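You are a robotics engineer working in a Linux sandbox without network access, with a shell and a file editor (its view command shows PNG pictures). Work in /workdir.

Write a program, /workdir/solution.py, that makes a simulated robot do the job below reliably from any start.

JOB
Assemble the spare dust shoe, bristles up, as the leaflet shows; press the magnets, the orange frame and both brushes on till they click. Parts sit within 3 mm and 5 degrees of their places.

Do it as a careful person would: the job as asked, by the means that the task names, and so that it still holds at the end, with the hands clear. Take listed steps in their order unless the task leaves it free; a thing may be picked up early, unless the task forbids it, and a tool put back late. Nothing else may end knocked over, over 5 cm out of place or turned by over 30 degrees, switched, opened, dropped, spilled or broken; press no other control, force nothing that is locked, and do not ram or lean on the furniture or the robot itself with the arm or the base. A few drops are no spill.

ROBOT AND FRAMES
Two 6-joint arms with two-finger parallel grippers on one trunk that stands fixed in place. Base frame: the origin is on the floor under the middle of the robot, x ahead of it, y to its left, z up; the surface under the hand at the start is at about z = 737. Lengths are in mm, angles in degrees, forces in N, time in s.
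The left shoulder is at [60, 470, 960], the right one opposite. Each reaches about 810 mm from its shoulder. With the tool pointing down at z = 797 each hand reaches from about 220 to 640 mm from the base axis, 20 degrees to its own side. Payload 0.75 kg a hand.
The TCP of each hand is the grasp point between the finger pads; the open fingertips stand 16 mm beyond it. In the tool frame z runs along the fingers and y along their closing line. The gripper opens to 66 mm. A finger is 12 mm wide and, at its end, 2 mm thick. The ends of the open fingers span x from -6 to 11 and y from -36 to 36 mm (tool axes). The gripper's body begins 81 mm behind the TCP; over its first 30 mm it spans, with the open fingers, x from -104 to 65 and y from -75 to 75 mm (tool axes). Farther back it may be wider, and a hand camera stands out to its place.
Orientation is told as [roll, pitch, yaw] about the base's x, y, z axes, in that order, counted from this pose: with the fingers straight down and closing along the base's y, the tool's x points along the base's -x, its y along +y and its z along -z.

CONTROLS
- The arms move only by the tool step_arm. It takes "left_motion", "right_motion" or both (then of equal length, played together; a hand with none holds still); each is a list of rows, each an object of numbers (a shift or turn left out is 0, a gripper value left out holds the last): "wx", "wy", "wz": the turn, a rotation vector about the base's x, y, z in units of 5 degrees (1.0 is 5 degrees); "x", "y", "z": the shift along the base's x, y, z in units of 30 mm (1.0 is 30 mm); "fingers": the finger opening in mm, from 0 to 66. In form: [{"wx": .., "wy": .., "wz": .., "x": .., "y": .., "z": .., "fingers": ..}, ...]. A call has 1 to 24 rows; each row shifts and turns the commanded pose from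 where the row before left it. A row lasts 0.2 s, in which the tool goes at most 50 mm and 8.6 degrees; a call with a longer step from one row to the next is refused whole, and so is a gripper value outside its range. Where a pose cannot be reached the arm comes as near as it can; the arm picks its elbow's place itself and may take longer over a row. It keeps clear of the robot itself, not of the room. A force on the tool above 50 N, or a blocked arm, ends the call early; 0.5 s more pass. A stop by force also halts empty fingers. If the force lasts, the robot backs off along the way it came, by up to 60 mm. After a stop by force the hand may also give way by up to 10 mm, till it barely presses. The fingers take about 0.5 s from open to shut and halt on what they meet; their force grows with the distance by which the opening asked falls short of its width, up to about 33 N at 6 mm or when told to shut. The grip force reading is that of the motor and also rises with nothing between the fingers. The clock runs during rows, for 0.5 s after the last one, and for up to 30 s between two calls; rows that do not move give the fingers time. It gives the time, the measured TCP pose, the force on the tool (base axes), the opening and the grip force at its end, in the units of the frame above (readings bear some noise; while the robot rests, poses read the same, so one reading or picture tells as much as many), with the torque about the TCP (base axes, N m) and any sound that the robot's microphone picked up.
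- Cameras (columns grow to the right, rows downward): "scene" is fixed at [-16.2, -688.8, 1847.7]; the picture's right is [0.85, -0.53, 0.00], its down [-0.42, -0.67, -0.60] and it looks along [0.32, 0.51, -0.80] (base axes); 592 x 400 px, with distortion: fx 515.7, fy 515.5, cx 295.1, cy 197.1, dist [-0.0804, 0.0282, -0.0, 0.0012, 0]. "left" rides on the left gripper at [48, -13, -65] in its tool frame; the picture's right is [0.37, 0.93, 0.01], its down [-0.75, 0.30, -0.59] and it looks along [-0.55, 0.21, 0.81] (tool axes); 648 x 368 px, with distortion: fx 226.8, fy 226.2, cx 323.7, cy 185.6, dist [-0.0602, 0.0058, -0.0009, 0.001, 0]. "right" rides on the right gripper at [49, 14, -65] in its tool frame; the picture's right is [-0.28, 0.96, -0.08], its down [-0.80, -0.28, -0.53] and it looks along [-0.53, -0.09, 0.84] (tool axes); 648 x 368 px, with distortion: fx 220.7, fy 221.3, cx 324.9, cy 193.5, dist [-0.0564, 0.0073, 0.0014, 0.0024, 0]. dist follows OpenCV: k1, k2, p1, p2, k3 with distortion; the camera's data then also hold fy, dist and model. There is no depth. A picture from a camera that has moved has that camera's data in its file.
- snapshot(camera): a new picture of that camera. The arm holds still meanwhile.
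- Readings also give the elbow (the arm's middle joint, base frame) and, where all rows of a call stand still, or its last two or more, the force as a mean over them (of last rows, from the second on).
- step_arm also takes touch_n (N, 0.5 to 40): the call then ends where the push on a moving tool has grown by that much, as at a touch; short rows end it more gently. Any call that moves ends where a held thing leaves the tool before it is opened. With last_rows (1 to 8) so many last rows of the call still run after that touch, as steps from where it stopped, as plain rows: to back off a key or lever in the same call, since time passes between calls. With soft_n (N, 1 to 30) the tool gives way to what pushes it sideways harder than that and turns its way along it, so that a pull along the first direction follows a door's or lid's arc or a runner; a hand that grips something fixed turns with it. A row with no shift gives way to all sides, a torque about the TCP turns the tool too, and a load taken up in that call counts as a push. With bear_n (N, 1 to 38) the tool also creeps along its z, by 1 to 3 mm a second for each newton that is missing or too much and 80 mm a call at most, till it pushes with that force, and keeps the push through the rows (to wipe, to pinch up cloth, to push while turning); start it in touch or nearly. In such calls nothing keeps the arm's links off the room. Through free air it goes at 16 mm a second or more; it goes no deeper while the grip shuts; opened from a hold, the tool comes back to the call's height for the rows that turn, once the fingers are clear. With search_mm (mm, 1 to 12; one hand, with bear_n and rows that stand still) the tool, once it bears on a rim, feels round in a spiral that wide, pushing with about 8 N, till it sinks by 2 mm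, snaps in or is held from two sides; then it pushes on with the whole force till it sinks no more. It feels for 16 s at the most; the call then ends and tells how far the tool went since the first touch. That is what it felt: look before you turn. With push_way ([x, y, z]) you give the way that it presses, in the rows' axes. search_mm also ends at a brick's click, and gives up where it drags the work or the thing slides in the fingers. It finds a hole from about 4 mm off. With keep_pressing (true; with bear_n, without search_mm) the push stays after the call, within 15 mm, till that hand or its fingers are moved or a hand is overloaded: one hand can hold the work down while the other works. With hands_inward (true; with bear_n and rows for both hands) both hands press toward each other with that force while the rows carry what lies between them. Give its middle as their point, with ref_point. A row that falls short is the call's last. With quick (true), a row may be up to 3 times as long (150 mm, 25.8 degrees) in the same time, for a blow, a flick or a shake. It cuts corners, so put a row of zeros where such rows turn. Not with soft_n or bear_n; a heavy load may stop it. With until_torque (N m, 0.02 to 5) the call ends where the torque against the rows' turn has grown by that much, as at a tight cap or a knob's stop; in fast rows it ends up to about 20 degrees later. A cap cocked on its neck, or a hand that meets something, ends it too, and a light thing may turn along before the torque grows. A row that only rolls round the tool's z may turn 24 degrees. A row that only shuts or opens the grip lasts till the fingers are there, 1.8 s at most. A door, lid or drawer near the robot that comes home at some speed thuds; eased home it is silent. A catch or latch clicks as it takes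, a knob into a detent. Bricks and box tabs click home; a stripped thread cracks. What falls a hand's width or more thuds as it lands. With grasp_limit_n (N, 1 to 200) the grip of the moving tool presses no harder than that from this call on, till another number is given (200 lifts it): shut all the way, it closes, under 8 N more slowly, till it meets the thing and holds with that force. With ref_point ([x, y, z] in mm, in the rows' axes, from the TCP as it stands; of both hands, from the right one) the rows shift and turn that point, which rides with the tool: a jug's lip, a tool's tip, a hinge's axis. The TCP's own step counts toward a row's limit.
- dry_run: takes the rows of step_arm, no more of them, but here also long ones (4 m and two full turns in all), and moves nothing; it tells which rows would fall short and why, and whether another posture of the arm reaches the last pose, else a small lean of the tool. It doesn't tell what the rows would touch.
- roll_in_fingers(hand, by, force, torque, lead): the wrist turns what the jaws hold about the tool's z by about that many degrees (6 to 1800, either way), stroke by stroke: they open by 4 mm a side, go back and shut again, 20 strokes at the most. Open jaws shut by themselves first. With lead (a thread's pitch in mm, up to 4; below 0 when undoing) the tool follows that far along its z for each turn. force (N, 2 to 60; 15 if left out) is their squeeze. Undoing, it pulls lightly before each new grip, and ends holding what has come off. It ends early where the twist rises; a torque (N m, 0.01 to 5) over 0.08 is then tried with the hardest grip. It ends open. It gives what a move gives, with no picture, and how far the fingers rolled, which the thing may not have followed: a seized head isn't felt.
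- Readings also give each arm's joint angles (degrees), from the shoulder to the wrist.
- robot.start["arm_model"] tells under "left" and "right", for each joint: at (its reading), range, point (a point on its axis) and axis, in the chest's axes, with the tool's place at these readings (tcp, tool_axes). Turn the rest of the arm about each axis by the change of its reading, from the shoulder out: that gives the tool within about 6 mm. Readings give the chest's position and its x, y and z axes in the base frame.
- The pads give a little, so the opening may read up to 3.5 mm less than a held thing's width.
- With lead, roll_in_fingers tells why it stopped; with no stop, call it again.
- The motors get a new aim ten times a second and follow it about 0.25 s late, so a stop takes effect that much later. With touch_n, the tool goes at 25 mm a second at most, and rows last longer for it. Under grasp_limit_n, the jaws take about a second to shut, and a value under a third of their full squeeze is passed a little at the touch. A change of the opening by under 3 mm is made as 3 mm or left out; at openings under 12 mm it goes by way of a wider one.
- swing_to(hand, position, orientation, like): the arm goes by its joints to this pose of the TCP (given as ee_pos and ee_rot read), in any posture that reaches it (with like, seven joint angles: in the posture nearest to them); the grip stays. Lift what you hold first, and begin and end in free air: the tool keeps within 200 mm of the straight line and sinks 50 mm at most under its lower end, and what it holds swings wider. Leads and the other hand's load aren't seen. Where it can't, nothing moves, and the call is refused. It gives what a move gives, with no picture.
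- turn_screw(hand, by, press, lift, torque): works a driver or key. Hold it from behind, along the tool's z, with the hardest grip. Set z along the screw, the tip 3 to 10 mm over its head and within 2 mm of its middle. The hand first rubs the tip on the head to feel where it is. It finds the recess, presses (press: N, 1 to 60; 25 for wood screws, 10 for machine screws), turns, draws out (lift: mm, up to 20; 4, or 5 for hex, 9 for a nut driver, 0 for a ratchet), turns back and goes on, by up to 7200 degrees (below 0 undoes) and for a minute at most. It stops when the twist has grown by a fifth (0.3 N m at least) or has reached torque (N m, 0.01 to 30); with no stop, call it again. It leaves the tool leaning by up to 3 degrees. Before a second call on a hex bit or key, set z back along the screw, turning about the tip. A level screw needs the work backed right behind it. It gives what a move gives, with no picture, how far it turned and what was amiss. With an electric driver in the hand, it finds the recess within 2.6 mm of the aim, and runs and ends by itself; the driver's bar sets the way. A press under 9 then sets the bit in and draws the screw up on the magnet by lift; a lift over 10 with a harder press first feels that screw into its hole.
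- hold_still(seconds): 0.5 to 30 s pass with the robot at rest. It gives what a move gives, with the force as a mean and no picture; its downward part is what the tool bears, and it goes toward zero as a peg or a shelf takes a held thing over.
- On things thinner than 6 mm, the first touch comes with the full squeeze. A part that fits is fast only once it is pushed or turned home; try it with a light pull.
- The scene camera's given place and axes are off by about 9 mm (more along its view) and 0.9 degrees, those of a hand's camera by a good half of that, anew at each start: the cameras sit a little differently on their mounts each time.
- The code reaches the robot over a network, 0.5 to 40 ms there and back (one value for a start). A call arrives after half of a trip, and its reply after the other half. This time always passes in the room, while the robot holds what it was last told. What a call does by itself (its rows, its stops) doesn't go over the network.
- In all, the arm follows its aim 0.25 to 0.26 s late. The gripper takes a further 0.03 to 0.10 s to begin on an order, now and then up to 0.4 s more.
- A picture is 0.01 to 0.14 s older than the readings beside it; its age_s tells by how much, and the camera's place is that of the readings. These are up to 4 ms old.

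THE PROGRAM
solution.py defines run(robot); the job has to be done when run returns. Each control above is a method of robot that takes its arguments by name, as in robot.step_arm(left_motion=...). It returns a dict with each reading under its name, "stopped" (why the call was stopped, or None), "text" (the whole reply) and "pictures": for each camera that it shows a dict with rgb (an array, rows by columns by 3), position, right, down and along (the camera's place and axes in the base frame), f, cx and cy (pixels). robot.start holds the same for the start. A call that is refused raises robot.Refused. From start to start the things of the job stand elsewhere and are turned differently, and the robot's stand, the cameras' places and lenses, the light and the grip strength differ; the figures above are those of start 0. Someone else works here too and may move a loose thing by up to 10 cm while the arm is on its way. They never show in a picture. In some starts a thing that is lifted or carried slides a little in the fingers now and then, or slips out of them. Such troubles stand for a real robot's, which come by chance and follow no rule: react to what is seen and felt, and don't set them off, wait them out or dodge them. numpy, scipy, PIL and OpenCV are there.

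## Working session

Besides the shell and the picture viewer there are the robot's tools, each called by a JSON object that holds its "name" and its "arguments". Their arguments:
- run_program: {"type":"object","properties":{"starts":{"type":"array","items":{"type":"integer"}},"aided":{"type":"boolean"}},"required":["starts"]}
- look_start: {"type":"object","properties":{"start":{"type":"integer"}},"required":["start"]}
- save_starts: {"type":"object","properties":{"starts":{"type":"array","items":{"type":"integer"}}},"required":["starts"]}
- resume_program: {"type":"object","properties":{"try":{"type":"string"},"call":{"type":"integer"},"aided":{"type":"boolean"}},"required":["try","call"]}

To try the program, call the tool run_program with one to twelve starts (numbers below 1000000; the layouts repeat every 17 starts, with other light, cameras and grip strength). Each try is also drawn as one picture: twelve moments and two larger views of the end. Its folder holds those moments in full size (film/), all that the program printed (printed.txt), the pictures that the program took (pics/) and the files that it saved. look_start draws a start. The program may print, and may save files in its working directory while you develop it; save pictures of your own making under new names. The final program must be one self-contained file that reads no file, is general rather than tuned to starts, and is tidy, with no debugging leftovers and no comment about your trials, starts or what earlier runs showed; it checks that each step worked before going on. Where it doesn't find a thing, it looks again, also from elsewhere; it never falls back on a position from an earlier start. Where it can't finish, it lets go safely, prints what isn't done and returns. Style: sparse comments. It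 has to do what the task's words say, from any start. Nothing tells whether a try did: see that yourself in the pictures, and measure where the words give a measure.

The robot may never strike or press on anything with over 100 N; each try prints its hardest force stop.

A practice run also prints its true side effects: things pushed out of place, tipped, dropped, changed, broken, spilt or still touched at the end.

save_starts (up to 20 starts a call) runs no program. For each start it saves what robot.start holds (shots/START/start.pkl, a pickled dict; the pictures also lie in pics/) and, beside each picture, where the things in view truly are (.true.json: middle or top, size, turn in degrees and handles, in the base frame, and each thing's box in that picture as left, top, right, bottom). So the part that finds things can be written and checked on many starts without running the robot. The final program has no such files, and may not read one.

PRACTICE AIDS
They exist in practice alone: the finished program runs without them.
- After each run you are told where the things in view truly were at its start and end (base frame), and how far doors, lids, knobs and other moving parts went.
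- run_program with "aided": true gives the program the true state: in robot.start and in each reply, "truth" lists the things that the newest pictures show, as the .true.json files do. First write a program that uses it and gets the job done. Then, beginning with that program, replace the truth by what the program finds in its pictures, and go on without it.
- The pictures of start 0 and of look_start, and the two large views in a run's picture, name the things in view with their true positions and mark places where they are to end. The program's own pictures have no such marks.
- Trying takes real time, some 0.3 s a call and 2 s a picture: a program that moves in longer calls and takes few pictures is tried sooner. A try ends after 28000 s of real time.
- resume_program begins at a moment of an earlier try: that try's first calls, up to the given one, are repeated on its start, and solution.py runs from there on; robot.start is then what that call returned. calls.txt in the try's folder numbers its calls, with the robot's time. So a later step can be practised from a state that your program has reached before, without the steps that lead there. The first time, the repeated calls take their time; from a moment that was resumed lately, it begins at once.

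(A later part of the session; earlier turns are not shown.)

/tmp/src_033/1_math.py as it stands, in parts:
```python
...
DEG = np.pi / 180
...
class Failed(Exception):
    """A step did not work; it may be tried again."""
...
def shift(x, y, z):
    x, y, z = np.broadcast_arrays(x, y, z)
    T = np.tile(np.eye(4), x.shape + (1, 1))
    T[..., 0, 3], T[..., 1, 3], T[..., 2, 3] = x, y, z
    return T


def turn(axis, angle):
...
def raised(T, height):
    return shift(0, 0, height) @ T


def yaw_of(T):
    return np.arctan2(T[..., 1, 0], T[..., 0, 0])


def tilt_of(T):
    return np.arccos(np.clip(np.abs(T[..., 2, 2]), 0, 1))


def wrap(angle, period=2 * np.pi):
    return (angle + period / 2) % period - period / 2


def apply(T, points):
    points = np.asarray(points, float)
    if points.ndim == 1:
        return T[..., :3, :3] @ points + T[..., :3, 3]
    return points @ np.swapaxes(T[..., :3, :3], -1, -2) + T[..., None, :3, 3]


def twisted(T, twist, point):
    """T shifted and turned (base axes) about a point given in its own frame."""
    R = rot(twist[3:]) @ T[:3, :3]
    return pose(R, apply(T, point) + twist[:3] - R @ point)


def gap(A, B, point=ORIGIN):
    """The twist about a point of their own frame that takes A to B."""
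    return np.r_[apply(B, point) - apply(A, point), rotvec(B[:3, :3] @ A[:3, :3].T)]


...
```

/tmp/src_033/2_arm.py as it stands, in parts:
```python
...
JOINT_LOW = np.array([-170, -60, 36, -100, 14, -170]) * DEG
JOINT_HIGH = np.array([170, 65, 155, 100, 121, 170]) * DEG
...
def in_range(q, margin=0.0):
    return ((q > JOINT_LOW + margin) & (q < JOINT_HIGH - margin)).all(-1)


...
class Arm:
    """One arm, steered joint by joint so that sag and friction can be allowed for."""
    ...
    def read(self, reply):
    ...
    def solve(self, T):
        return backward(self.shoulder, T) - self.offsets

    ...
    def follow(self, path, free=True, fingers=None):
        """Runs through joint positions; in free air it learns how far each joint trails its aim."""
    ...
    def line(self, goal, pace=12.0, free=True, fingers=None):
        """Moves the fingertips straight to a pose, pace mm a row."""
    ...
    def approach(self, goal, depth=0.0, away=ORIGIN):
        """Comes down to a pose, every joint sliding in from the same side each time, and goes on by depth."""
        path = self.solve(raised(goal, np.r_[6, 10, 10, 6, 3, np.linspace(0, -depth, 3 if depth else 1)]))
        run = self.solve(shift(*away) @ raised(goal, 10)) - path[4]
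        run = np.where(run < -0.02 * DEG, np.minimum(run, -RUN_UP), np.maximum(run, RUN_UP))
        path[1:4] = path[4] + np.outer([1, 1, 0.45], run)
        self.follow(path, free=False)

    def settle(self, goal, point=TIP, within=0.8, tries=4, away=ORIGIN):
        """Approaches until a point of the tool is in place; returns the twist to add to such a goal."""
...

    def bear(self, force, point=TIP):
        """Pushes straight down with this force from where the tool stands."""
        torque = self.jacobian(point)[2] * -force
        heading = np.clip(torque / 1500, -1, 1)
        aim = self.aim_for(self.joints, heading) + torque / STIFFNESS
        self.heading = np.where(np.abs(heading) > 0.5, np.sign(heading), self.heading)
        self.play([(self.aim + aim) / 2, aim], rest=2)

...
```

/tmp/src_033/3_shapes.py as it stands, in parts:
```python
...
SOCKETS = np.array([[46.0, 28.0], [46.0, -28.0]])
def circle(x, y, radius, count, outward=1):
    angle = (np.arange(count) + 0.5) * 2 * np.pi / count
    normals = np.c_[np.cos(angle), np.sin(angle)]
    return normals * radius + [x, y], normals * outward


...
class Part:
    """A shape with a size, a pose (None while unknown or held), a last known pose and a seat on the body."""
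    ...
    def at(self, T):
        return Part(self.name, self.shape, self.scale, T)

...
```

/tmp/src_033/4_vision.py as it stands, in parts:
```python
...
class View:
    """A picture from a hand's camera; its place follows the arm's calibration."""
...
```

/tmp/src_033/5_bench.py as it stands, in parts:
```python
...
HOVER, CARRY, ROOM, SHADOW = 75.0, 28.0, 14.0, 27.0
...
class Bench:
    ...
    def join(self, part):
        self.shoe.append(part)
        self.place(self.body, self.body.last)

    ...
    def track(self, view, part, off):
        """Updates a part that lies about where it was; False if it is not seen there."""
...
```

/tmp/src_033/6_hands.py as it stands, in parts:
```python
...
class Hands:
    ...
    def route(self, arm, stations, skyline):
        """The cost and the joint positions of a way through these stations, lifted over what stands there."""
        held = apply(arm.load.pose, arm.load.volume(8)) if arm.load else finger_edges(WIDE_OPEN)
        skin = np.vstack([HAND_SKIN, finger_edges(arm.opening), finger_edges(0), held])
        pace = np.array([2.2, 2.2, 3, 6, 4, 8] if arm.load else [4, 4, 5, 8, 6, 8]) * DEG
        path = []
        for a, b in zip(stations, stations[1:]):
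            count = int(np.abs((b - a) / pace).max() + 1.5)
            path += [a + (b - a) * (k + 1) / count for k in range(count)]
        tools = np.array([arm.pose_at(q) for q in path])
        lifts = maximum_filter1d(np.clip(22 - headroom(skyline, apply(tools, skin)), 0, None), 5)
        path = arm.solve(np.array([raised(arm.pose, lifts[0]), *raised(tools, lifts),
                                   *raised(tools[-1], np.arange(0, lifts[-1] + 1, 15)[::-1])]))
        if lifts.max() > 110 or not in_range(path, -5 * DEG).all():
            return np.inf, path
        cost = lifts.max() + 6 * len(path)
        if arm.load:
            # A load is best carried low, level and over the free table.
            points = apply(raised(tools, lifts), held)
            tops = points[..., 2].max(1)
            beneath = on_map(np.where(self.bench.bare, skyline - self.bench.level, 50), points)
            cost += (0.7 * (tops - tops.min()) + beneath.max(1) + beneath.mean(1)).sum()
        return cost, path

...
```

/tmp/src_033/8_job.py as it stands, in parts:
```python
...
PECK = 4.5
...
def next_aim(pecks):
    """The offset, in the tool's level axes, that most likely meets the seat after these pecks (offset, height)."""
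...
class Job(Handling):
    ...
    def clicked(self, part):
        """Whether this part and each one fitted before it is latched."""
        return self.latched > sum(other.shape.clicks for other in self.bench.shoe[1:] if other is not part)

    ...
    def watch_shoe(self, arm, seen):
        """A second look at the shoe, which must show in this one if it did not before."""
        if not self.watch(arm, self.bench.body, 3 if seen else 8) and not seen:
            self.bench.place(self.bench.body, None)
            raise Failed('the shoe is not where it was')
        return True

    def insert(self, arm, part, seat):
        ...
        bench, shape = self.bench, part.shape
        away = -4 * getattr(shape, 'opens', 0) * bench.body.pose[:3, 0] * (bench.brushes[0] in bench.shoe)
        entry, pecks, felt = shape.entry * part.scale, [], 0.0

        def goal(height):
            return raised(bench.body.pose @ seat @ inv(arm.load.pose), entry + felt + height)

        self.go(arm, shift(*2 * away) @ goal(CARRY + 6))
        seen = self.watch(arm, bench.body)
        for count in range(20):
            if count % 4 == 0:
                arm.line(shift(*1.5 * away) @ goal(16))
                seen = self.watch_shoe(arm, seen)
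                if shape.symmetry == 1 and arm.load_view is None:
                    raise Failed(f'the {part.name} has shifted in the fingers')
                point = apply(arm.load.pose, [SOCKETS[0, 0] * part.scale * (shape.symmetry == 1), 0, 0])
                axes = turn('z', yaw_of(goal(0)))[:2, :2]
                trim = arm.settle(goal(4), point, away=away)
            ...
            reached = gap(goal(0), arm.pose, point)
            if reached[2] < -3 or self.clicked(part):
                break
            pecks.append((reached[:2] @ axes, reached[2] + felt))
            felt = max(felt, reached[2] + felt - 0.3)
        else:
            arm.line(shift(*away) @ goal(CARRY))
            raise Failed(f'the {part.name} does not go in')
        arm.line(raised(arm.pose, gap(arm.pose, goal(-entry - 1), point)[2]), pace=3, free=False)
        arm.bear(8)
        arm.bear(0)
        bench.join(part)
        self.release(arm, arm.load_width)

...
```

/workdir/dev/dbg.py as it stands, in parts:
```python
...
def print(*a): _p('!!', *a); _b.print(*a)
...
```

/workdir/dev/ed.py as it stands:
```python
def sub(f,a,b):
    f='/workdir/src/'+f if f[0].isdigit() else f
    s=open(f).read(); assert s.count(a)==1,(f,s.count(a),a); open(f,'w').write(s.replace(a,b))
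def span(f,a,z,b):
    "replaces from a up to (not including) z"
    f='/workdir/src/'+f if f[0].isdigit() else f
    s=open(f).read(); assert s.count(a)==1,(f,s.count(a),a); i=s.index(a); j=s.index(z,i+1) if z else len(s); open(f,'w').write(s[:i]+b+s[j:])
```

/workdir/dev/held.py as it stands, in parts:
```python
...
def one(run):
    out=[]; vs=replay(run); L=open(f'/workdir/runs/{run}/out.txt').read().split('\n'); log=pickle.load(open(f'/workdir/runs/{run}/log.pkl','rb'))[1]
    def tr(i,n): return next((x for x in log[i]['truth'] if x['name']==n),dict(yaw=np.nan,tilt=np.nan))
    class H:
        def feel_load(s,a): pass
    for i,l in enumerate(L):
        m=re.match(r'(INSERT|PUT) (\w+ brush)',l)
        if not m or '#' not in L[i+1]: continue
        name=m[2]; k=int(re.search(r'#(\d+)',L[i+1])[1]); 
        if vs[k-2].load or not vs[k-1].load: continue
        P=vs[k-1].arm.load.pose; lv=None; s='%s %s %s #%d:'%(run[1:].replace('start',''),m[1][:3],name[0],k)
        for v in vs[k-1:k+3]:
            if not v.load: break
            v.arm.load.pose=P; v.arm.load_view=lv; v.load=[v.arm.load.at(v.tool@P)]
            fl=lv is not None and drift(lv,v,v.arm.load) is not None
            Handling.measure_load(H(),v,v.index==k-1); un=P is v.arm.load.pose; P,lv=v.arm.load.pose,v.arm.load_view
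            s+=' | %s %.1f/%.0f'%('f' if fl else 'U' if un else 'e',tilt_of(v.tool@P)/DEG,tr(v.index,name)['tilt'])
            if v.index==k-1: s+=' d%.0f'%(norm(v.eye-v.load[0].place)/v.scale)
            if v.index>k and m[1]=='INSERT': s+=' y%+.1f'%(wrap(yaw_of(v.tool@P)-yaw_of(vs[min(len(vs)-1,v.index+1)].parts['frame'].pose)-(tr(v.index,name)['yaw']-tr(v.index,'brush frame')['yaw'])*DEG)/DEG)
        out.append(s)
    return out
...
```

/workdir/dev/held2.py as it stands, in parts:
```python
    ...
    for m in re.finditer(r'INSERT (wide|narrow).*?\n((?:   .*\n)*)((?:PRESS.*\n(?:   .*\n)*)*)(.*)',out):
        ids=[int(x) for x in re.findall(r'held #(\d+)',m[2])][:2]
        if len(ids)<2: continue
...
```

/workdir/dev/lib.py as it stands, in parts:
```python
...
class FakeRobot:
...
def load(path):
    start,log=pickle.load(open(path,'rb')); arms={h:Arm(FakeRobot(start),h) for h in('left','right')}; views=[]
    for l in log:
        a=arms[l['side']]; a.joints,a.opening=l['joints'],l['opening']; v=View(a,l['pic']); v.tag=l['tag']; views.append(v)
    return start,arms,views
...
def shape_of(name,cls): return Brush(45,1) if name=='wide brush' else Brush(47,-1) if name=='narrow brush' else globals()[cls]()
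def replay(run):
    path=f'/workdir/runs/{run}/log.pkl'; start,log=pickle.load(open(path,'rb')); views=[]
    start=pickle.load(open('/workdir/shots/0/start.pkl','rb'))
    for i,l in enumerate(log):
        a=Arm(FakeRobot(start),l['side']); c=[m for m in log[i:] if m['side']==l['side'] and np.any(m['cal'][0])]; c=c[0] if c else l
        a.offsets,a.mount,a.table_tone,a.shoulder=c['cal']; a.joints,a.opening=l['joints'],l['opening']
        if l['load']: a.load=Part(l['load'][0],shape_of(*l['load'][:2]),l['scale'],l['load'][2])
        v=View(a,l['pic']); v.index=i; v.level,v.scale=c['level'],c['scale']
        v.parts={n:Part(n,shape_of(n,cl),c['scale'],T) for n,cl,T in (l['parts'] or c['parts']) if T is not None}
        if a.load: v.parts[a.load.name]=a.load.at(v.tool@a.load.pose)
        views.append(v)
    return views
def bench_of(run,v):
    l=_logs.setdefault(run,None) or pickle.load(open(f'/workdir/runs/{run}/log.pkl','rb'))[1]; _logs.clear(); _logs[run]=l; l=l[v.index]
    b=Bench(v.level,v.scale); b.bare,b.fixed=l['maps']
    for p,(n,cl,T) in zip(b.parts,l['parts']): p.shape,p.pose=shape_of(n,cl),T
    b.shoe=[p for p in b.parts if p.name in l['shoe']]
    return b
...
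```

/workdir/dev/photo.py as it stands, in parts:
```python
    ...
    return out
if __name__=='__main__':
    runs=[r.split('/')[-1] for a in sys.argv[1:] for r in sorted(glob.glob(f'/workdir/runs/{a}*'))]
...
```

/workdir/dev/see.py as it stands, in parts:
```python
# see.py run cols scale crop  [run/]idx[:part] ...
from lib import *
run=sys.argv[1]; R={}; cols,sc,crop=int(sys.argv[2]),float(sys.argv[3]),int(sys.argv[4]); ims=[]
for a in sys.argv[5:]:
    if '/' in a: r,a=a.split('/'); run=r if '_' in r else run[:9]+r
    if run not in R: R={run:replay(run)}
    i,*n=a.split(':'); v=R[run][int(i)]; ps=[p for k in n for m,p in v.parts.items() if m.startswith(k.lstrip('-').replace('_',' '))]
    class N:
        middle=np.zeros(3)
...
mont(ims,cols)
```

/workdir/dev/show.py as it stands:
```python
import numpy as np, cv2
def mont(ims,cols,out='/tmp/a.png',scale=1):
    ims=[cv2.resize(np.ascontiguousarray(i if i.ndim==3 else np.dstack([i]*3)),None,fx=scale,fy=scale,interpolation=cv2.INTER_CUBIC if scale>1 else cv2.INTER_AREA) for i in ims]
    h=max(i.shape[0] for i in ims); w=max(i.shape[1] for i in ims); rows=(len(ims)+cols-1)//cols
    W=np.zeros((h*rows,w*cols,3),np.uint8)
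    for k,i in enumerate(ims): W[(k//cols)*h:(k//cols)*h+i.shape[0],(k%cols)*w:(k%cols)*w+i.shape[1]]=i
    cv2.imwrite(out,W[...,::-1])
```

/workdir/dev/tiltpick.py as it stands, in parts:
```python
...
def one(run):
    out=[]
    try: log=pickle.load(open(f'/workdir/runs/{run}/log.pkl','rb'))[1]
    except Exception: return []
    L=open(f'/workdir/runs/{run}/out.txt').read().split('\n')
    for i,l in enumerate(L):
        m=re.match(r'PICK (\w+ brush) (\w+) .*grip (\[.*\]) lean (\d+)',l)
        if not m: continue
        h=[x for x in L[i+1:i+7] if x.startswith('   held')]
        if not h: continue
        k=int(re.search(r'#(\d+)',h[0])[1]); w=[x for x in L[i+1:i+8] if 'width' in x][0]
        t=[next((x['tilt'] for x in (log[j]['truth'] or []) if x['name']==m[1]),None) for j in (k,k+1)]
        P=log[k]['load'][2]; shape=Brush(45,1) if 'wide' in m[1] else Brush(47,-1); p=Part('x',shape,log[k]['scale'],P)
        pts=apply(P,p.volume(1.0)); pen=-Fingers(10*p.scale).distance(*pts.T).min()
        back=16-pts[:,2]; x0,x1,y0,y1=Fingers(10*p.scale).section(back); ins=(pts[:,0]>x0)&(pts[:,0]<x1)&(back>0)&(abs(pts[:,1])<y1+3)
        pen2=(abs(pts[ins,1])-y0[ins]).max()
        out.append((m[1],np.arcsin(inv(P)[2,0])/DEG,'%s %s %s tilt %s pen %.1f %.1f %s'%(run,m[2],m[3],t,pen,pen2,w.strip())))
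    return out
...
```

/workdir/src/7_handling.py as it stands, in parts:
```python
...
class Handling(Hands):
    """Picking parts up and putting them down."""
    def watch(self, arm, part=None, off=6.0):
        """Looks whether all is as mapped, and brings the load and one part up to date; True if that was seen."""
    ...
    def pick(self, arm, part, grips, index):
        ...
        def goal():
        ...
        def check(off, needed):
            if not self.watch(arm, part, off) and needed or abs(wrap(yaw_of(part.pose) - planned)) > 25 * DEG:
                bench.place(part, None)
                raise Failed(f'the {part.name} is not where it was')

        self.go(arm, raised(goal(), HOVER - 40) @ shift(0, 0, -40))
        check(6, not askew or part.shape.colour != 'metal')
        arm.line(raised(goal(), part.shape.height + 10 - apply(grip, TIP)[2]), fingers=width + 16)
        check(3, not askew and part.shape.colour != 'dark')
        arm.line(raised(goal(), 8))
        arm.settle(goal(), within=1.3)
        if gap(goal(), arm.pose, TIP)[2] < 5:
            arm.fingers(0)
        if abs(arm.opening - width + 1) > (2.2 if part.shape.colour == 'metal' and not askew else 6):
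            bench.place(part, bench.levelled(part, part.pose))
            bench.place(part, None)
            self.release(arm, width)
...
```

```bash
cd /workdir/dev; cat > held3.py <<'P'
import sys,re,os; from lib import *
from multiprocessing import Pool
def one(run):
    res=[]; out=open(f'/workdir/runs/{run}/out.txt').read(); V=None
    for m in re.finditer(r'PICK (wide|narrow).*grip (.*) lean (\d+).*\n((?:   .*\n)*)INSERT .*?\n((?:   .*\n)*)((?:PRESS.*\n(?:   .*\n)*)*)(.*)',out):
        ids=[int(x) for x in re.findall(r'held #(\d+)',m[5])][:2]
        if len(ids)<2 or not m[5].count('peck'): continue
        if V is None: V=replay(run); log=pickle.load(open(f'/workdir/runs/{run}/log.pkl','rb'))[1]
        k=ids[0]; name=m[1]+' brush'
        def tr(i,n): return next((x for x in log[i]['truth'] or [] if x['name']==n),None)
        b=bench_of(run,V[k+1])
        for p in b.parts: p.last=p.pose
        b.track(V[k+1],b.frame,3)
        vs=V[k-3:k+3]
        res.append(dict(run=run,name=name,grip=m[2],lean=int(m[3]),pecks=m[5].count('peck'),ok=not m[7].startswith('!! Tr'),k=k,frame=b.frame.pose,log=log[k-3:k+3],
                        tb=[tr(i,name) for i in range(k-3,min(k+3,len(V)))],tf=[tr(i,'brush frame') for i in range(k-3,min(k+3,len(V)))]))
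    return res
runs=[r.split('/')[-2] for a in sys.argv[1:] for r in sorted(glob.glob(f'/workdir/runs/{a}*/log.pkl'))]
with Pool(2) as p: R=sum(p.map(one,runs),[])
for r in R:
    for l in r['log']: l['maps']=None
pickle.dump(R,open('/tmp/brushes.pkl','wb')); print(len(R))
P
python3 held3.py 025 026 027 028 032 033
cat > held4.py <<'P'
from lib import *
R=pickle.load(open('/tmp/brushes.pkl','rb')); start=pickle.load(open('/workdir/shots/0/start.pkl','rb'))
def views(r):
    vs=[]
    for l in r['log']:
        a=Arm(FakeRobot(start),l['side']); a.offsets,a.mount,a.table_tone,a.shoulder=l['cal']; a.joints,a.opening=l['joints'],l['opening']
        if l['load']: a.load=Part(l['load'][0],shape_of(*l['load'][:2]),l['scale'],l['load'][2])
        v=View(a,l['pic']); v.parts={n:Part(n,shape_of(n,cl),l['scale'],T) for n,cl,T in l['parts'] if T is not None}; vs.append(v)
    return vs
def yerr(r,v,P): return wrap(yaw_of(v.tool@P)-yaw_of(r['frame'])-(r['tb'][4]['yaw']-r['tf'][4]['yaw'])*DEG)/DEG
class H:
    def feel_load(s,a): pass
def now(vs,f=Handling.measure_load):
    P,lv=vs[2].arm.load.pose,None; keep=[v.arm.load.pose for v in vs[2:5]]; out=[]
    for v in vs[2:5]:
        v.arm.load.pose=P; v.arm.load_view=lv; v.load=[v.arm.load.at(v.tool@P)]
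        f(H(),v,v is vs[2]); P,lv=v.arm.load.pose,v.arm.load_view; out.append(P)
    for v,P in zip(vs[2:5],keep): v.arm.load.pose=P; v.load=[v.arm.load.at(v.tool@P)]
    return out
if __name__=='__main__':
    E=[]
    for r in R:
        if not r['tb'][4] or not r['tf'][4]: continue
        vs=views(r); v=vs[4]; Ps=[vs[2].arm.load.pose]+now(vs)[::2]; e=[yerr(r,v,P) for P in Ps]; E.append(e)
        print(r['run'][1:4]+r['run'][9:].ljust(2),r['name'][0],r['grip'].replace(' ','')[:-3].ljust(9),r['lean'],r['pecks'],'   ' if r['ok'] else 'BAD',np.round(e,1),'closing',r['tb'][1] and r['tb'][2] and r['tb'][2]['yaw']-r['tb'][1]['yaw'],'tilt',r['tb'][2] and r['tb'][2]['tilt'],r['tb'][4]['tilt'],np.round([tilt_of(v.tool@P)/DEG for P in Ps[1:]],1))
    print(np.sqrt(np.mean(np.square(E),0)),np.mean(np.abs(E),0))
P
python3 held4.py
```

```text
97
25_13 w [-45.12.  0 1     [ 1.1  0.4 -0. ] closing -1.0 tilt 0 5 [5.  4.7]
25_13 n [119.-19. 0 1     [-2.  -1.5 -1. ] closing 1.0 tilt 1 1 [0.6 0.7]
25_14 w [-23.40.  0 1     [1.6 1.1 0.2] closing -1.0 tilt 0 1 [0.3 0.7]
25_14 n [123.-10. 0 1     [ 1.1  2.7 -0. ] closing 2.0 tilt 0 2 [0.1 0.8]
25_15 w [-31.31.  0 2     [-0.6 -0.2 -0.4] closing 0.0 tilt 0 7 [7.1 7.1]
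25_15 n [117.-9.  0 1     [1.7 3.7 0.7] closing 1.0 tilt 1 2 [1.7 1. ]
25_7  w [-40.-23. 0 1     [0.5 0.3 0.2] closing 0.0 tilt 0 0 [0.4 0.5]
25_7  n [124.0.   0 1     [1.5 0.3 0.4] closing 0.0 tilt 0 1 [0.3 0.4]
25_8  w [-45.-12. 0 2     [-0.7 -0.1 -0.2] closing 0.0 tilt 0 2 [0.8 0.9]
25_8  n [105.-32. 0 1     [0.7 0.3 0.3] closing -1.0 tilt 0 1 [0.5 0.3]
25_9  w [-39.-23. 0 1     [-1.5 -0.2  0.1] closing 1.0 tilt 0 1 [1.  0.7]
25_9  n [121.0.   0 1     [ 0.4 -0.2 -0.2] closing -1.0 tilt 0 1 [0.4 0.5]
26_0  w [-40.-23. 0 9     [-2.5 -1.5 -0.2] closing 1.0 tilt 0 2 [1.6 2.7]
26_0  n [119.-19. 0 2     [ 1.4  1.7 -0.3] closing 0.0 tilt 0 3 [4.2 3.5]
26_1  w [-44.12.  0 1     [-0.9 -1.  -0.8] closing 0.0 tilt 0 0 [0.4 0.5]
26_1  n [122.0.   0 1     [-0.   0.3  0.2] closing 0.0 tilt 0 0 [0.2 0.2]
26_10 w [-22.-38. 0 1     [-0.7 -1.  -1. ] closing -1.0 tilt 0 0 [0.4 0.5]
26_10 n [117.0.   0 1     [-2.4 -0.5 -0.4] closing 2.0 tilt 1 1 [0.3 0.6]
26_11 w [-44.12.  0 1     [4.4 3.5 0.2] closing -1.0 tilt 0 0 [0.9 0.1]
26_11 n [118.-19. 0 14     [1.  2.7 0.7] closing 1.0 tilt 1 0 [0.9 0.9]
26_16 w [-42.11.  0 1 BAD [1.1 0.2 0. ] closing -2.0 tilt 0 3 [3.5 3.5]
26_16 w [-38.21.  24 1 BAD [21.3 21.3 21.3] closing 3.0 tilt 18 19 [1.5 1.5]
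26_2  w [-24.40.  12 3 BAD [-2.9  0.3  0.8] closing 4.0 tilt 2 3 [1.4 2.5]
26_2  w [-45.-12. 0 9     [ 0.1 -0.3 -0.6] closing 0.0 tilt 0 1 [0.2 0.2]
26_2  n [120.-19. 0 20 BAD [1.4 2.5 2.4] closing 0.0 tilt 1 7 [6.7 6.5]
26_2  n [120.19.  0 1     [-1.7 -1.8 -0.3] closing 1.0 tilt 0 0 [1.4 0.9]
26_3  w [-46.0.   0 1     [-2.5 -1.2 -1.2] closing 2.0 tilt 0 1 [0.2 0.4]
26_3  n [104.-32. 0 1     [2.5 1.1 0.7] closing -1.0 tilt 2 0 [0.4 0.6]
26_5  w [-22.-38. 0 1     [0.6 0.6 0.3] closing 0.0 tilt 1 0 [0.2 0.1]
26_5  n [115.9.   0 2     [-1.   0.3  0.4] closing 1.0 tilt 2 1 [1.1 1.2]
27_12 w [-33.-33. 0 1     [-0.5 -0.5 -0.4] closing 0.0 tilt 0 0 [0.4 0.5]
27_12 n [119.-19. 0 1     [0.7 0.3 0.1] closing 0.0 tilt 1 1 [0.6 0.1]
27_19 w [-23.40.  0 1     [-1.4 -0.5 -0.1] closing 1.0 tilt 0 1 [0.3 0.2]
27_19 n [120.-19. 0 1     [-2.3 -1.2 -1.2] closing 1.0 tilt 2 1 [0.1 0. ]
27_2  w [-24.40.  12 1     [-2.1  0.  -0.5] closing 4.0 tilt 4 3 [0.1 0.1]
27_2  n [120.-19. 0 1     [-0.4 -0.3 -1. ] closing 0.0 tilt 1 1 [0.3 0.8]
27_23 w [-43.12.  0 1     [-0.2 -1.2 -1.4] closing -1.0 tilt 0 1 [0.1 0. ]
27_23 n [119.-9.  0 1     [-1.9 -0.2 -0.2] closing 1.0 tilt 1 2 [0.3 0.2]
27_29 w [-23.-40. 0 1     [-2.4 -0.3 -0.1] closing 0.0 tilt 0 1 [0.1 0.2]
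27_29 n [105.-32. 0 1     [0.2 0.2 0.1] closing 0.0 tilt 0 0 [0.6 0.1]
27_32 w [-43.11.  0 1     [-1.1 -1.4 -1.1] closing 0.0 tilt 0 2 [0.3 0.3]
27_32 n [118.0.   0 2     [-1.2  0.2  0.3] closing 1.0 tilt 2 1 [0.1 0.3]
27_33 w [-43.0.   0 1     [-0.3 -0.1  0.3] closing 1.0 tilt 0 1 [0.2 1.5]
27_33 n [115.-9.  0 1     [0.2 0.6 0.8] closing 2.0 tilt 1 1 [0.3 0.3]
27_4  w [-23.40.  0 1     [-2.2 -1.4 -1. ] closing 1.0 tilt 0 1 [0.3 0.4]
27_4  n [120.20.  24 5 BAD [13.5 13.5 13.5] closing -3.0 tilt 7 18 [3.1 3.1]
27_6  w [-43.12.  0 1     [-0.2 -0.8 -1.1] closing 0.0 tilt 0 1 [0.4 0.2]
27_6  n [102.-31. 0 1     [-0.1 -0.1  0.1] closing 0.0 tilt 0 1 [0.8 0.3]
28_34 w [-45.12.  0 1     [ 1.7 -0.9  0. ] closing 358.0 tilt 0 0 [0.1 0.5]
28_34 n [105.-32. 0 1     [-2.2 -1.5 -0. ] closing 1.0 tilt 0 0 [0.3 0.2]
28_35 w [-23.39.  0 1     [-1.5 -0.4  0. ] closing 1.0 tilt 0 1 [0.1 0. ]
28_35 n [104.32.  0 1     [1.  0.9 0.8] closing 0.0 tilt 1 1 [1.1 0.4]
28_37 w [-32.-32. 0 1     [-0.3 -0.4 -0.3] closing -1.0 tilt 0 1 [0.2 0.1]
28_37 n [112.-26. 0 1     [-2.1 -1.4 -1.1] closing 2.0 tilt 1 0 [0.3 1.6]
28_41 w [-40.-23. 0 1     [0.6 0.5 0.8] closing 0.0 tilt 0 0 [0.4 0.5]
28_41 n [105.-32. 0 1     [1.  0.4 0.3] closing 0.0 tilt 1 0 [0.4 0.4]
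28_42 w [-40.23.  0 1     [-0.7 -0.2  0.1] closing 0.0 tilt 0 1 [0.4 0.4]
28_42 n [119.-19. 0 1     [ 0.8 -0.  -0.2] closing -1.0 tilt 1 0 [0.3 0.3]
28_43 w [-23.39.  0 1     [-2.9 -1.3 -0.9] closing 1.0 tilt 0 0 [0.2 0.1]
28_43 n [110.-26. 0 2     [-1.6 -0.7 -0.4] closing 1.0 tilt 2 0 [0.1 0.4]
28_45 w [-40.23.  0 1     [-0.7 -0.5 -0.3] closing 0.0 tilt 0 0 [0.1 0.3]
28_45 n [122.-10. 0 1     [-1.5 -0.3 -0. ] closing 1.0 tilt 1 1 [0.2 0.2]
28_47 w [-33.33.  0 1 BAD [-0.9  0.3  0.5] closing 1.0 tilt 1 2 [1.9 2. ]
28_47 w [-40.23.  0 4 BAD [-3.8 -3.2 -0. ] closing 1.0 tilt 0 2 [2.2 2.3]
32_39 w [-42.11.  0 2     [-0.6  0.4  0.7] closing 1.0 tilt 0 0 [0.5 0.4]
32_39 n [112.-18. 0 2     [-1.  -0.1  0.1] closing 1.0 tilt 1 1 [0.4 0.1]
32_4  w [-23.-41. 0 3     [-0.4 -0.7 -0.5] closing -1.0 tilt 0 0 [0.3 0.1]
32_4  n [124.-10. 0 1     [-0.9 -0.2 -0.3] closing 0.0 tilt 1 3 [0.6 0.3]
32_44 w [-22.-38. 0 1     [-1.8 -1.  -0.6] closing 1.0 tilt 0 0 [0.2 0.2]
32_44 n [117.0.   0 1     [-3.4 -2.4  0.1] closing 1.0 tilt 1 0 [0.9 0.5]
32_47 w [-40.23.  0 1     [ 0.3  0.  -0. ] closing -1.0 tilt 0 0 [0.2 0.2]
32_47 n [113.-26. 0 1     [-2.1 -0.8 -0.6] closing 2.0 tilt 1 0 [0.2 0.2]
32_48 w [-40.-23. 0 1     [0.9 1.2 1.3] closing 0.0 tilt 0 2 [0.2 0.2]
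32_48 n [106.33.  0 3     [-1.1 -0.1 -0.1] closing 1.0 tilt 1 0 [0.3 0.3]
32_49 w [-43.11.  0 1 BAD [ 1.5  1.8 -0.3] closing -2.0 tilt 0 2 [0.1 1.5]
32_49 w [-43.11.  0 1     [-0.9 -1.1 -0.9] closing 0.0 tilt 0 1 [0.2 1.5]
32_49 n [100.31.  0 1     [ 0.7  1.3 -0.1] closing 1.0 tilt 1 1 [0.8 0.3]
32_50 w [-31.31.  0 1     [1.2 0.3 0.7] closing 3.0 tilt 0 0 [0.2 0.2]
32_50 n [115.-9.  0 1     [-1.1  1.1  1.1] closing 1.0 tilt 1 1 [0.1 0.1]
33_16 w [-42.11.  0 1 BAD [ 2.4  1.9 -1.1] closing -1.0 tilt 0 1 [0.7 0.8]
33_16 w [-38.-22. 0 1     [ 0.2  0.1 -0.2] closing 0.0 tilt 0 1 [0.2 0.1]
33_16 n [99.30.   0 1     [-2.6 -0.5  0. ] closing 2.0 tilt 1 1 [0.4 0.5]
33_51 w [-40.23.  0 1     [ 1.3 -0.   0. ] closing 359.0 tilt 0 0 [0.3 0.1]
33_51 n [119.-19. 0 2     [-0.9 -1.4 -1.5] closing 1.0 tilt 1 0 [0.4 0.4]
33_52 w [-40.23.  0 2     [ 0.5  0.6 -0.1] closing 0.0 tilt 0 0 [1.  0.3]
33_52 n [122.0.   0 1 BAD [0.2 1.3 1.3] closing 1.0 tilt 0 1 [0.3 0.4]
33_52 n [121.10.  0 1     [-2.7 -1.6 -0.1] closing 1.0 tilt 0 2 [0.6 0.6]
33_53 w [-23.40.  0 1     [-0.6  0.6  0.4] closing 1.0 tilt 0 0 [0.4 0.4]
33_53 n [120.-19. 0 1     [0.4 1.  0.9] closing 0.0 tilt 1 1 [0.  0.1]
33_54 w [-40.-23. 0 1 BAD [-3.  -2.  -0.4] closing 1.0 tilt 0 1 [2.6 0.6]
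33_54 w [-23.-40. 0 1     [1.6 0.8 1.2] closing 0.0 tilt 0 1 [0.2 0.1]
33_54 n [104.32.  0 1 BAD [-1.4 -0.3 -1.4] closing 1.0 tilt 1 1 [0.9 0.4]
33_54 n [104.32.  0 1     [-1.5 -1.1 -1. ] closing 0.0 tilt 1 0 [0.2 0.2]
33_55 w [-45.12.  0 1     [0.1 0.4 0. ] closing 0.0 tilt 0 1 [0.2 0.1]
33_55 n [106.-33. 0 1     [0.9 0.  0.1] closing -1.0 tilt 1 1 [0.3 0.1]
33_56 w [-22.-38. 0 1     [0.7 0.9 0.9] closing 0.0 tilt 0 1 [1.  0.7]
33_56 n [115.-9.  0 1     [-1.6  0.1  0. ] closing 1.0 tilt 1 1 [0.4 0.5]
[2.99 2.81 2.65] [1.61 1.19 0.86]
```

```bash
cd /workdir; python3 - <<'P'
import re,glob
rows=[]
for f in sorted(glob.glob('runs/02[5-8]*/out.txt')+glob.glob('runs/03[23]*/out.txt')):
    out=open(f).read()
    for m in re.finditer(r'PICK (wide|narrow).*grip (.*) lean (\d+).*\n((?:   .*\n)*)INSERT .*?\n((?:   .*\n)*)((?:PRESS.*\n(?:   .*\n)*)*)(.*)',out):
        P=[[float(x) for x in re.findall(r'-?\d+\.?\d*',l)] for l in m[5].split('\n') if 'peck' in l]
        if not P or m[3]!='0': continue
        B=[[float(x) for x in re.findall(r'-?\d+\.?\d*',l)] for l in m[5].split('\n') if 'bear' in l]
        lifted=float(re.search(r'lifted (\S+)',m[4])[1])
        rows.append((P[-1][2],'%s %s %-9s %s %s | %s'%(f[6:17].replace('start','').replace('/o','').replace('/','').ljust(6),m[1][0],m[2].replace(' ','')[1:-3],'BAD' if m[7].startswith('!! Tr') else '   ',' '.join('%.1f/%d'%(p[2],p[6]) for p in P[-4:]),B and '%.1f F%d do%.1f'%(B[0][3],B[0][7],B[0][8]-lifted))))
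rows.sort()
print(' '.join('%.1f'%r[0] for r in rows[:45])); print('\n'.join(r[1] for r in rows if r[0]>-4.75 or 'BAD' in r[1]))
P
```

```text
-6.5 -6.3 -6.2 -6.2 -6.1 -6.1 -6.0 -5.9 -5.9 -5.9 -5.9 -5.8 -5.8 -5.8 -5.7 -5.7 -5.7 -5.7 -5.7 -5.6 -5.6 -5.6 -5.6 -5.6 -5.5 -5.5 -5.5 -5.5 -5.4 -5.4 -5.4 -5.3 -5.3 -5.2 -5.2 -5.2 -5.1 -5.1 -5.1 -5.0 -5.0 -5.0 -5.0 -5.0 -5.0
28_47  w -40.23.   BAD -1.8/8 -2.2/9 -2.4/8 -6.2/3 | -2.8 F18 do0.0
28_47  w -33.33.   BAD -5.0/4 | -1.4 F18 do0.0
33_54  n 104.32.   BAD -4.8/9 | -9.7 F13 do0.0
26_3   w -46.0.        -4.7/3 | -10.5 F13 do0.0
27_6   n 102.-31.      -4.7/3 | -10.0 F8 do0.0
33_16  n 99.30.        -4.7/4 | -10.1 F11 do0.0
32_48  n 106.33.       -1.6/8 -2.8/8 -4.7/3 | -9.2 F9 do0.0
25_15  n 117.-9.       -4.6/3 | -9.4 F12 do-0.4
25_13  w -45.12.       -4.6/4 | -8.8 F10 do-0.1
32_49  w -43.11.       -4.6/4 | -9.0 F10 do0.0
26_5   w -22.-38.      -4.6/7 | -8.9 F17 do-0.3
28_35  w -23.39.       -4.6/2 | -9.2 F11 do0.0
25_7   w -40.-23.      -4.6/3 | -10.0 F10 do0.0
27_12  w -33.-33.      -4.5/3 | -10.2 F13 do0.0
25_9   w -39.-23.      -4.5/3 | -10.7 F9 do0.0
27_29  w -23.-40.      -4.5/6 | -10.4 F12 do0.0
32_47  n 113.-26.      -4.5/3 | -9.7 F12 do0.0
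26_0   n 119.-19.      -1.0/8 -4.4/6 | -7.5 F12 do-0.6
28_41  w -40.-23.      -4.4/8 | -8.9 F10 do-0.1
27_12  n 119.-19.      -4.2/7 | -7.9 F13 do0.0
33_52  w -40.23.       -2.7/8 -4.2/3 | -9.4 F5 do-0.3
33_16  w -38.-22.      -4.2/2 | -11.3 F13 do0.0
26_11  n 118.-19.      -2.6/4 -2.6/4 -3.5/7 -3.9/7 | -9.0 F10 do0.0
25_15  w -31.31.       -3.3/9 -3.9/9 | -7.0 F15 do0.4
33_52  n 122.0.    BAD -3.9/9 | -10.3 F13 do0.4
33_54  w -40.-23.  BAD -3.9/6 | -9.9 F15 do0.0
32_50  w -31.31.       -3.8/7 | -8.8 F11 do0.0
28_34  n 105.-32.      -3.7/5 | -9.3 F11 do-0.3
33_16  w -42.11.   BAD -3.5/6 | -9.0 F10 do0.0
25_8   w -45.-12.      -2.4/7 -3.5/6 | -10.5 F12 do0.2
33_51  n 119.-19.      -2.4/6 -3.5/4 | -10.8 F11 do0.0
28_37  n 112.-26.      -3.3/4 | -11.7 F12 do0.0
26_16  w -42.11.   BAD -3.1/9 | -13.8 F20 do0.0
32_49  w -43.11.   BAD -3.1/6 | -9.5 F9 do0.0
26_2   n 120.-19.  BAD -2.9/9 -2.5/7 -2.5/8 -3.0/9 | []
27_32  w -43.11.       -2.9/8 | -10.5 F14 do0.2
33_53  w -23.40.       -2.9/8 | -8.2 F14 do0.2
28_45  n 122.-10.      -2.5/6 | -9.9 F10 do0.0
32_39  n 112.-18.      -1.7/4 -2.5/5 | -11.1 F14 do0.0
```

```bash
cd /workdir; sed -n '/CHECKPOINT second/,/CHECKPOINT collar/p' runs/033_start56/out.txt | cut -c1-100 | sed -n '8,62p'; cd dev; rm /tmp/a.png; python3 see.py 033_start56 3 3 200 35:-second 36:-second 37:-second 38:-second 39:-second 42:-second
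```

```text
PICK second magnet left at [393.  21.] grip [0. 0. 7.] lean 0 call 170
   track #36 second magnet Magne [-1.37  0.94  0.  ] share 0.93 n 0 
   track #37 second magnet Magne [0.31 0.32 0.  ] share 0.92 n 0 
   settle x3 [ 1.03  0.6  -0.68 -0.07  0.13 -0.14]
   width 11.1 closed 9.9 lifted 9.9
INSERT second magnet call 183
   track #38 body  [1.34 1.   0.19] share 0.80 n 116 
   track #39 body  [-0.02 -0.3  -0.06] share 0.86 n 119 
   settle x3 [ 0.09 -0.41  0.3   0.12  0.13  0.03]
   peck [ 2.47  0.66 -0.22  0.1  -0.46  0.07] F 14
   peck [-0.09 -0.55 -0.13 -0.15 -0.11  0.23] F 16
   peck [ 2.12  1.75 -0.21  0.12 -0.36 -0.11] F 13
   peck [-1.64 -0.4  -0.36  0.17 -0.31 -0.21] F 14
   track #40 body  [ 5.75 -0.95 -0.43] share 0.81 n 112 
   settle x4 [ 0.13 -1.57 -0.22 -0.02 -0.04  0.09]
   peck [ 0.73 -0.08 -0.92 -0.18 -0.33  0.05] F 12
   peck [-1.7   1.78 -0.84 -0.17 -0.24 -0.12] F 13
   peck [ 1.53  1.41 -0.9  -0.03 -0.34  0.1 ] F 11
   peck [ 1.98  2.75 -1.16 -0.1  -0.54 -0.09] F 14
   track #41 body  [ 3.96 -0.73 -0.34] share 0.82 n 113 
   settle x3 [ 0.52 -0.21  0.22  0.13 -0.21  0.19]
   peck [ 1.53  0.77 -0.97 -0.15 -0.2  -0.13] F 11
   peck [-1.68  2.07 -1.14 -0.09  0.15  0.06] F 14
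   peck [ 0.76  0.84 -1.17 -0.11 -0.31  0.01] F 13
   peck [-1.8  -2.43 -1.31  0.12 -0.1  -0.03] F 14
   track #42 body  [ 5.63 -1.17 -0.59] share 0.81 n 112 
   settle x4 [ 0.17 -0.91  0.8   0.03 -0.05  0.03]
   peck [ 1.92  1.35 -1.12  0.02 -0.53 -0.08] F 12
   peck [-0.26  0.55 -1.19 -0.04 -0.16  0.11] F 11
   peck [ 0.83 -1.62 -1.2  -0.23 -0.25  0.1 ] F 12
   peck [-0.63 -1.48 -1.26 -0.09 -0.11 -0.08] F 12
   track #43 body  [ 3.32 -0.41 -0.29] share 0.82 n 113 
   settle x2 [ 0.25  0.61  0.82  0.05 -0.04  0.05]
   peck [ 1.22  3.32 -1.13 -0.16 -0.35 -0.2 ] F 10
   peck [ 0.99  2.26 -1.17 -0.03 -0.32 -0.03] F 12
   peck [-1.79  1.11 -1.29 -0.16  0.04  0.1 ] F 12
   peck [ 1.78 -2.68 -1.29 -0.23 -0.27 -0.1 ] F 9
!! Trying again: the second magnet does not go in.
PUT second magnet [591. 411.] -10
CHECKPOINT recover 250 
CONFIRM #52 body [475. 428.] True Body [478.9 426.8 752.7] dz 0.0 tilt 0.0
CONFIRM #53 second magnet [591. 411.] True Magnet [593.  412.7 751.7] dz 0.0 tilt 0.0
PICK second magnet left at [593. 413.] grip [0. 0. 7.] lean 0 call 276
   track #54 second magnet Magne [ 0.69 -0.08  0.  ] share 0.88 n 0 
   track #55 second magnet Magne [-0.04 -0.34  0.  ] share 0.88 n 0 
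   settle x1 [-0.36  0.63  0.83 -0.02  0.24 -0.13]
   width 11.1 closed 9.4 lifted 9.4
INSERT second magnet call 286
   track #56 body  [ 0.21  0.65 -0.08] share 0.72 n 115 
   track #57 body  [-0.05  0.08  0.02] share 0.73 n 105 
   settle x1 [ 0.   -0.05  0.02  0.16 -0.2  -0.29]
   TEXT t=545 heard: snap
   peck [-1.04  0.03 -6.41  0.02  0.44  0.16] F 4
   bear 8 [-0.05 -0.01 -9.6   0.02  0.21  0.25] F 11 open 9.4
CHECKPOINT collar 300 
```

View /tmp/a.png

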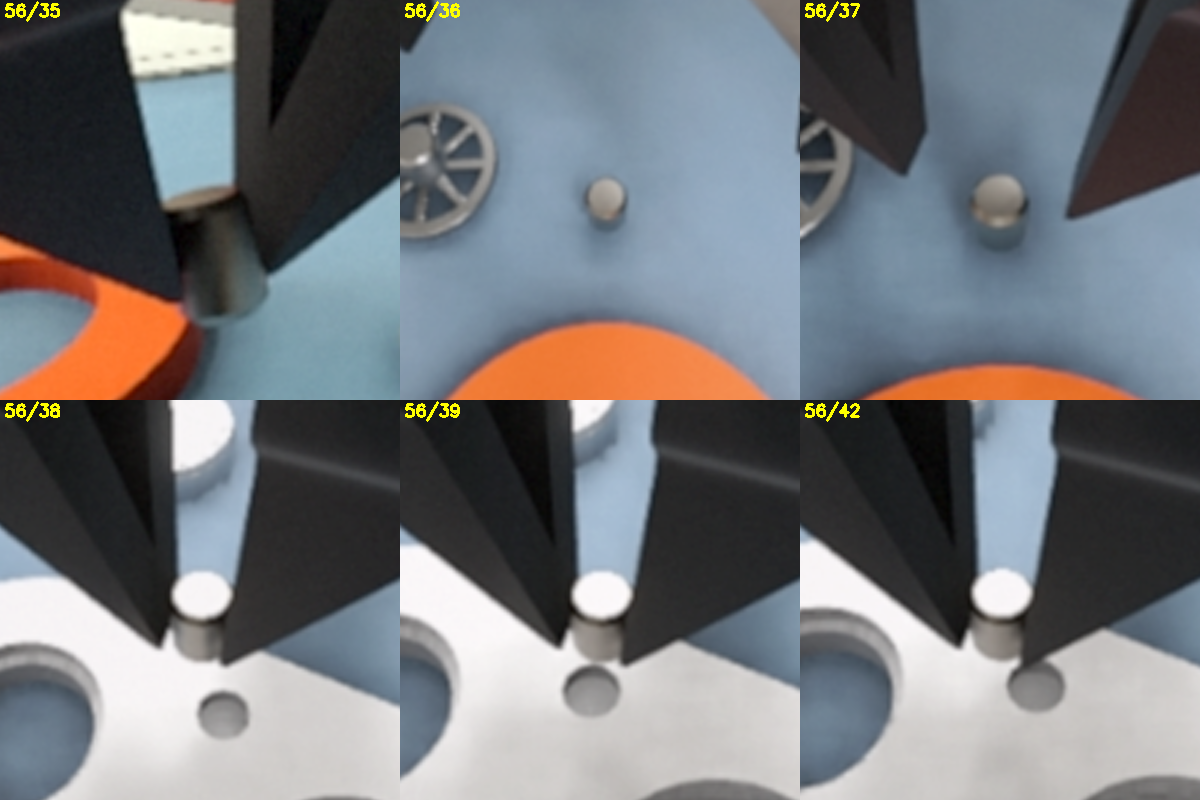

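```bash
cd /workdir/dev && python3 - <<'P'
from ed import *
span('8_job.py','''        seen = self.watch(arm, bench.body)
''','''        arm.line(raised(arm.pose, gap(arm.pose, goal(-entry - 1)''','''        seen, missed = self.watch(arm, bench.body), None
        for _ in range(14):
            arm.line(shift(*1.5 * away) @ goal(16))
            seen = self.watch_shoe(arm, seen)
            if shape.symmetry == 1 and arm.load_view is None:
                raise Failed(f'the {part.name} has shifted in the fingers')
            point = apply(arm.load.pose, [SOCKETS[0, 0] * part.scale * (shape.symmetry == 1), 0, 0])
            axes = turn('z', yaw_of(goal(0)))[:2, :2]
            if missed is not None:
                # A miss may drag the shoe along, so it counts from where the shoe is now.
                reached = gap(goal(0), missed, point)
                pecks.append((reached[:2] @ axes, reached[2] + felt))
                felt = max(felt, reached[2] + felt - 0.3)
            target = shift(*axes @ next_aim(pecks), 0) @ goal(0)
            arm.approach(twisted(target, arm.settle(raised(target, 4), point, away=away), point), PECK, away)
            if -3 < gap(target, arm.pose, point)[2] < -1.2:
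                arm.line(raised(arm.pose, -3), pace=2, free=False)
            if gap(target, arm.pose, point)[2] < -3 or self.clicked(part):
                break
            missed = arm.pose
        else:
            arm.line(shift(*away) @ goal(CARRY))
            raise Failed(f'the {part.name} does not go in')
        if part in bench.brushes and not self.clicked(part):
            # Its ends may still ride on the pegs.
            arm.circle(raised(target, -PECK), (1.5, 2.8))
''')
sub('2_arm.py','''    def bear(self''','''    def circle(self, middle, radii):
        """Moves round a pose in level circles."""
        angles = np.arange(10) * 36 * DEG
        x, y = np.outer(radii, np.cos(angles)).ravel(), np.outer(radii, np.sin(angles)).ravel()
        self.follow(self.solve(shift(np.r_[x, 0], np.r_[y, 0], 0) @ middle), free=False)

    def bear(self''')
sub('6_hands.py','''        if lifts.max() > 110 or not in_range(path, -5 * DEG).all():''','''        slack = np.min([arm.joints - JOINT_LOW, JOINT_HIGH - arm.joints, np.zeros(6)], 0)
        if lifts.max() > 110 or not in_range(path, slack - 5 * DEG).all():''')
sub('7_handling.py',"check(3, not askew and part.shape.colour != 'dark')","check(3, not askew and part.shape.colour != 'dark')")
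P
cd ..; grep -A3 "PICK grille.*lean 36" runs/033_start52/out.txt; python3 - <<'P'
import pickle,glob,numpy as np
print(sorted(round(pickle.load(open(f,'rb'))[s+'_joint angles'][3]) for f in glob.glob('shots/*/start.pkl') for s in ('left','right'))[:12])
P
ls runs/033_start{16,52,54,56} | grep "cp_"| tr '\n' ' '; dev/state.sh runs/033_start54/cp_441_widebrush.z 2
```

```text
PICK grille right at [ 420. -124.] grip [-0.  2. 13.] lean 36 call 306
   track #60 grille  LOST share 1.00 n 11 
   width 11.7 closed 13.5 lifted 65.7
!! Trying again: the grille is not where it was.
[42, 43, 48, 58, 59, 59, 60, 61, 63, 63, 64, 65]
cp_214_secondmagnet.z cp_272_collar.z cp_314_grille.z cp_320_recover.z cp_407_frame.z cp_449_widebrush.z cp_506_recover.z cp_594_narrowbrush.z cp_79_firstmagnet.z cp_159_secondmagnet.z cp_238_collar.z cp_243_recover.z cp_306_grille.z cp_312_recover.z cp_417_frame.z cp_461_widebrush.z cp_533_narrowbrush.z cp_568_recover.z cp_83_firstmagnet.z cp_198_secondmagnet.z cp_286_collar.z cp_330_grille.z cp_410_frame.z cp_441_widebrush.z cp_474_recover.z cp_564_narrowbrush.z cp_622_recover.z cp_78_firstmagnet.z cp_150_secondmagnet.z cp_250_recover.z cp_300_collar.z cp_343_grille.z cp_404_frame.z cp_453_widebrush.z cp_525_narrowbrush.z cp_78_firstmagnet.z 
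```

{"name": "resume_program", "arguments": {"try": "033_start54", "call": 441, "aided": true}}

```text
start 54: the program ran to its end; ended at 789 s after 0 calls; force stops 0; side effects: none; picture: runs/034_start54/film.png
truly, at the start (base frame, mm): dust shoe body middle [556.0, 84.0, 748.0], turned -80.0 degrees; spindle collar middle [479.0, 392.0, 751.0], turned 176.0 degrees; hose grille middle [446.0, -109.0, 751.0], turned -82.0 degrees; magnet plug middle [622.0, -97.0, 746.0], turned -36.0 degrees; magnet plug middle [352.0, -5.0, 746.0], turned -103.0 degrees; brush frame middle [405.0, 101.0, 749.0], turned -86.0 degrees; wide brush middle [540.0, 260.0, 762.0], turned -110.0 degrees; narrow brush middle [537.0, -84.0, 762.0], turned -84.0 degrees
truly, at the end (base frame, mm): dust shoe body middle [430.0, 357.0, 748.0], turned 89.0 degrees; spindle collar middle [429.0, 318.0, 755.0], turned 128.0 degrees; hose grille middle [431.0, 404.0, 760.0], turned 137.0 degrees; magnet plug middle [403.0, 364.0, 757.0], turned -117.0 degrees; brush frame middle [430.0, 357.0, 764.0], turned 90.0 degrees; wide brush middle [540.0, 260.0, 762.0], turned -110.0 degrees; narrow brush middle [452.0, -20.0, 762.0], turned -60.0 degrees; jog wheel middle [494.0, 547.0, 751.0], turned -81.0 degrees; selector knob middle [579.0, 507.0, 751.0], turned -71.0 degrees; selector knob middle [675.0, 470.0, 751.0], turned -124.0 degrees; front shell middle [528.0, 641.0, 747.0], turned -96.0 degrees; leaflet middle [760.0, 161.0, 873.0], turned -91.0 degrees; controller case middle [483.0, 757.0, 750.0], turned -83.0 degrees
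CRASH , line 2252, in _
    _checkpoint(self, part.name); return old(self, part)
                                         ~~~^^^^^^^^^^^^
  File "solution.py", line 2130, in persist
    return self.fit(part)
           ~~~~~~~~^^^^^^
  File "solution.py", line 2100, in fit
    self.mount(part)
    ~~~~~~~~~~^^^^^^
  File "solution.py", line 2081, in mount
    grips, seats, costs = self.ways_to_fit(part)
                          ~~~~~~~~~~~~~~~~^^^^^^
  File "solution.py", line 1960, in ways_to_fit
    costs[k, seat, index] += 0.7 * self.blindness(self.arms[k], part, grips.poses[index])
                                   ~~~~~~~~~~~~~~^^^^^^^^^^^^^^^^^^^^^^^^^^^^^^^^^^^^^^^^
  File "solution.py", line 1944, in blindness
    bench, view = self.bench, View(arm, self.robot.start['pictures'][arm.side])
                                        ~~~~~~~~~~~~~~~~~~~~~~~~~~~~^^^^^^^^^^
KeyError: 'left'
```

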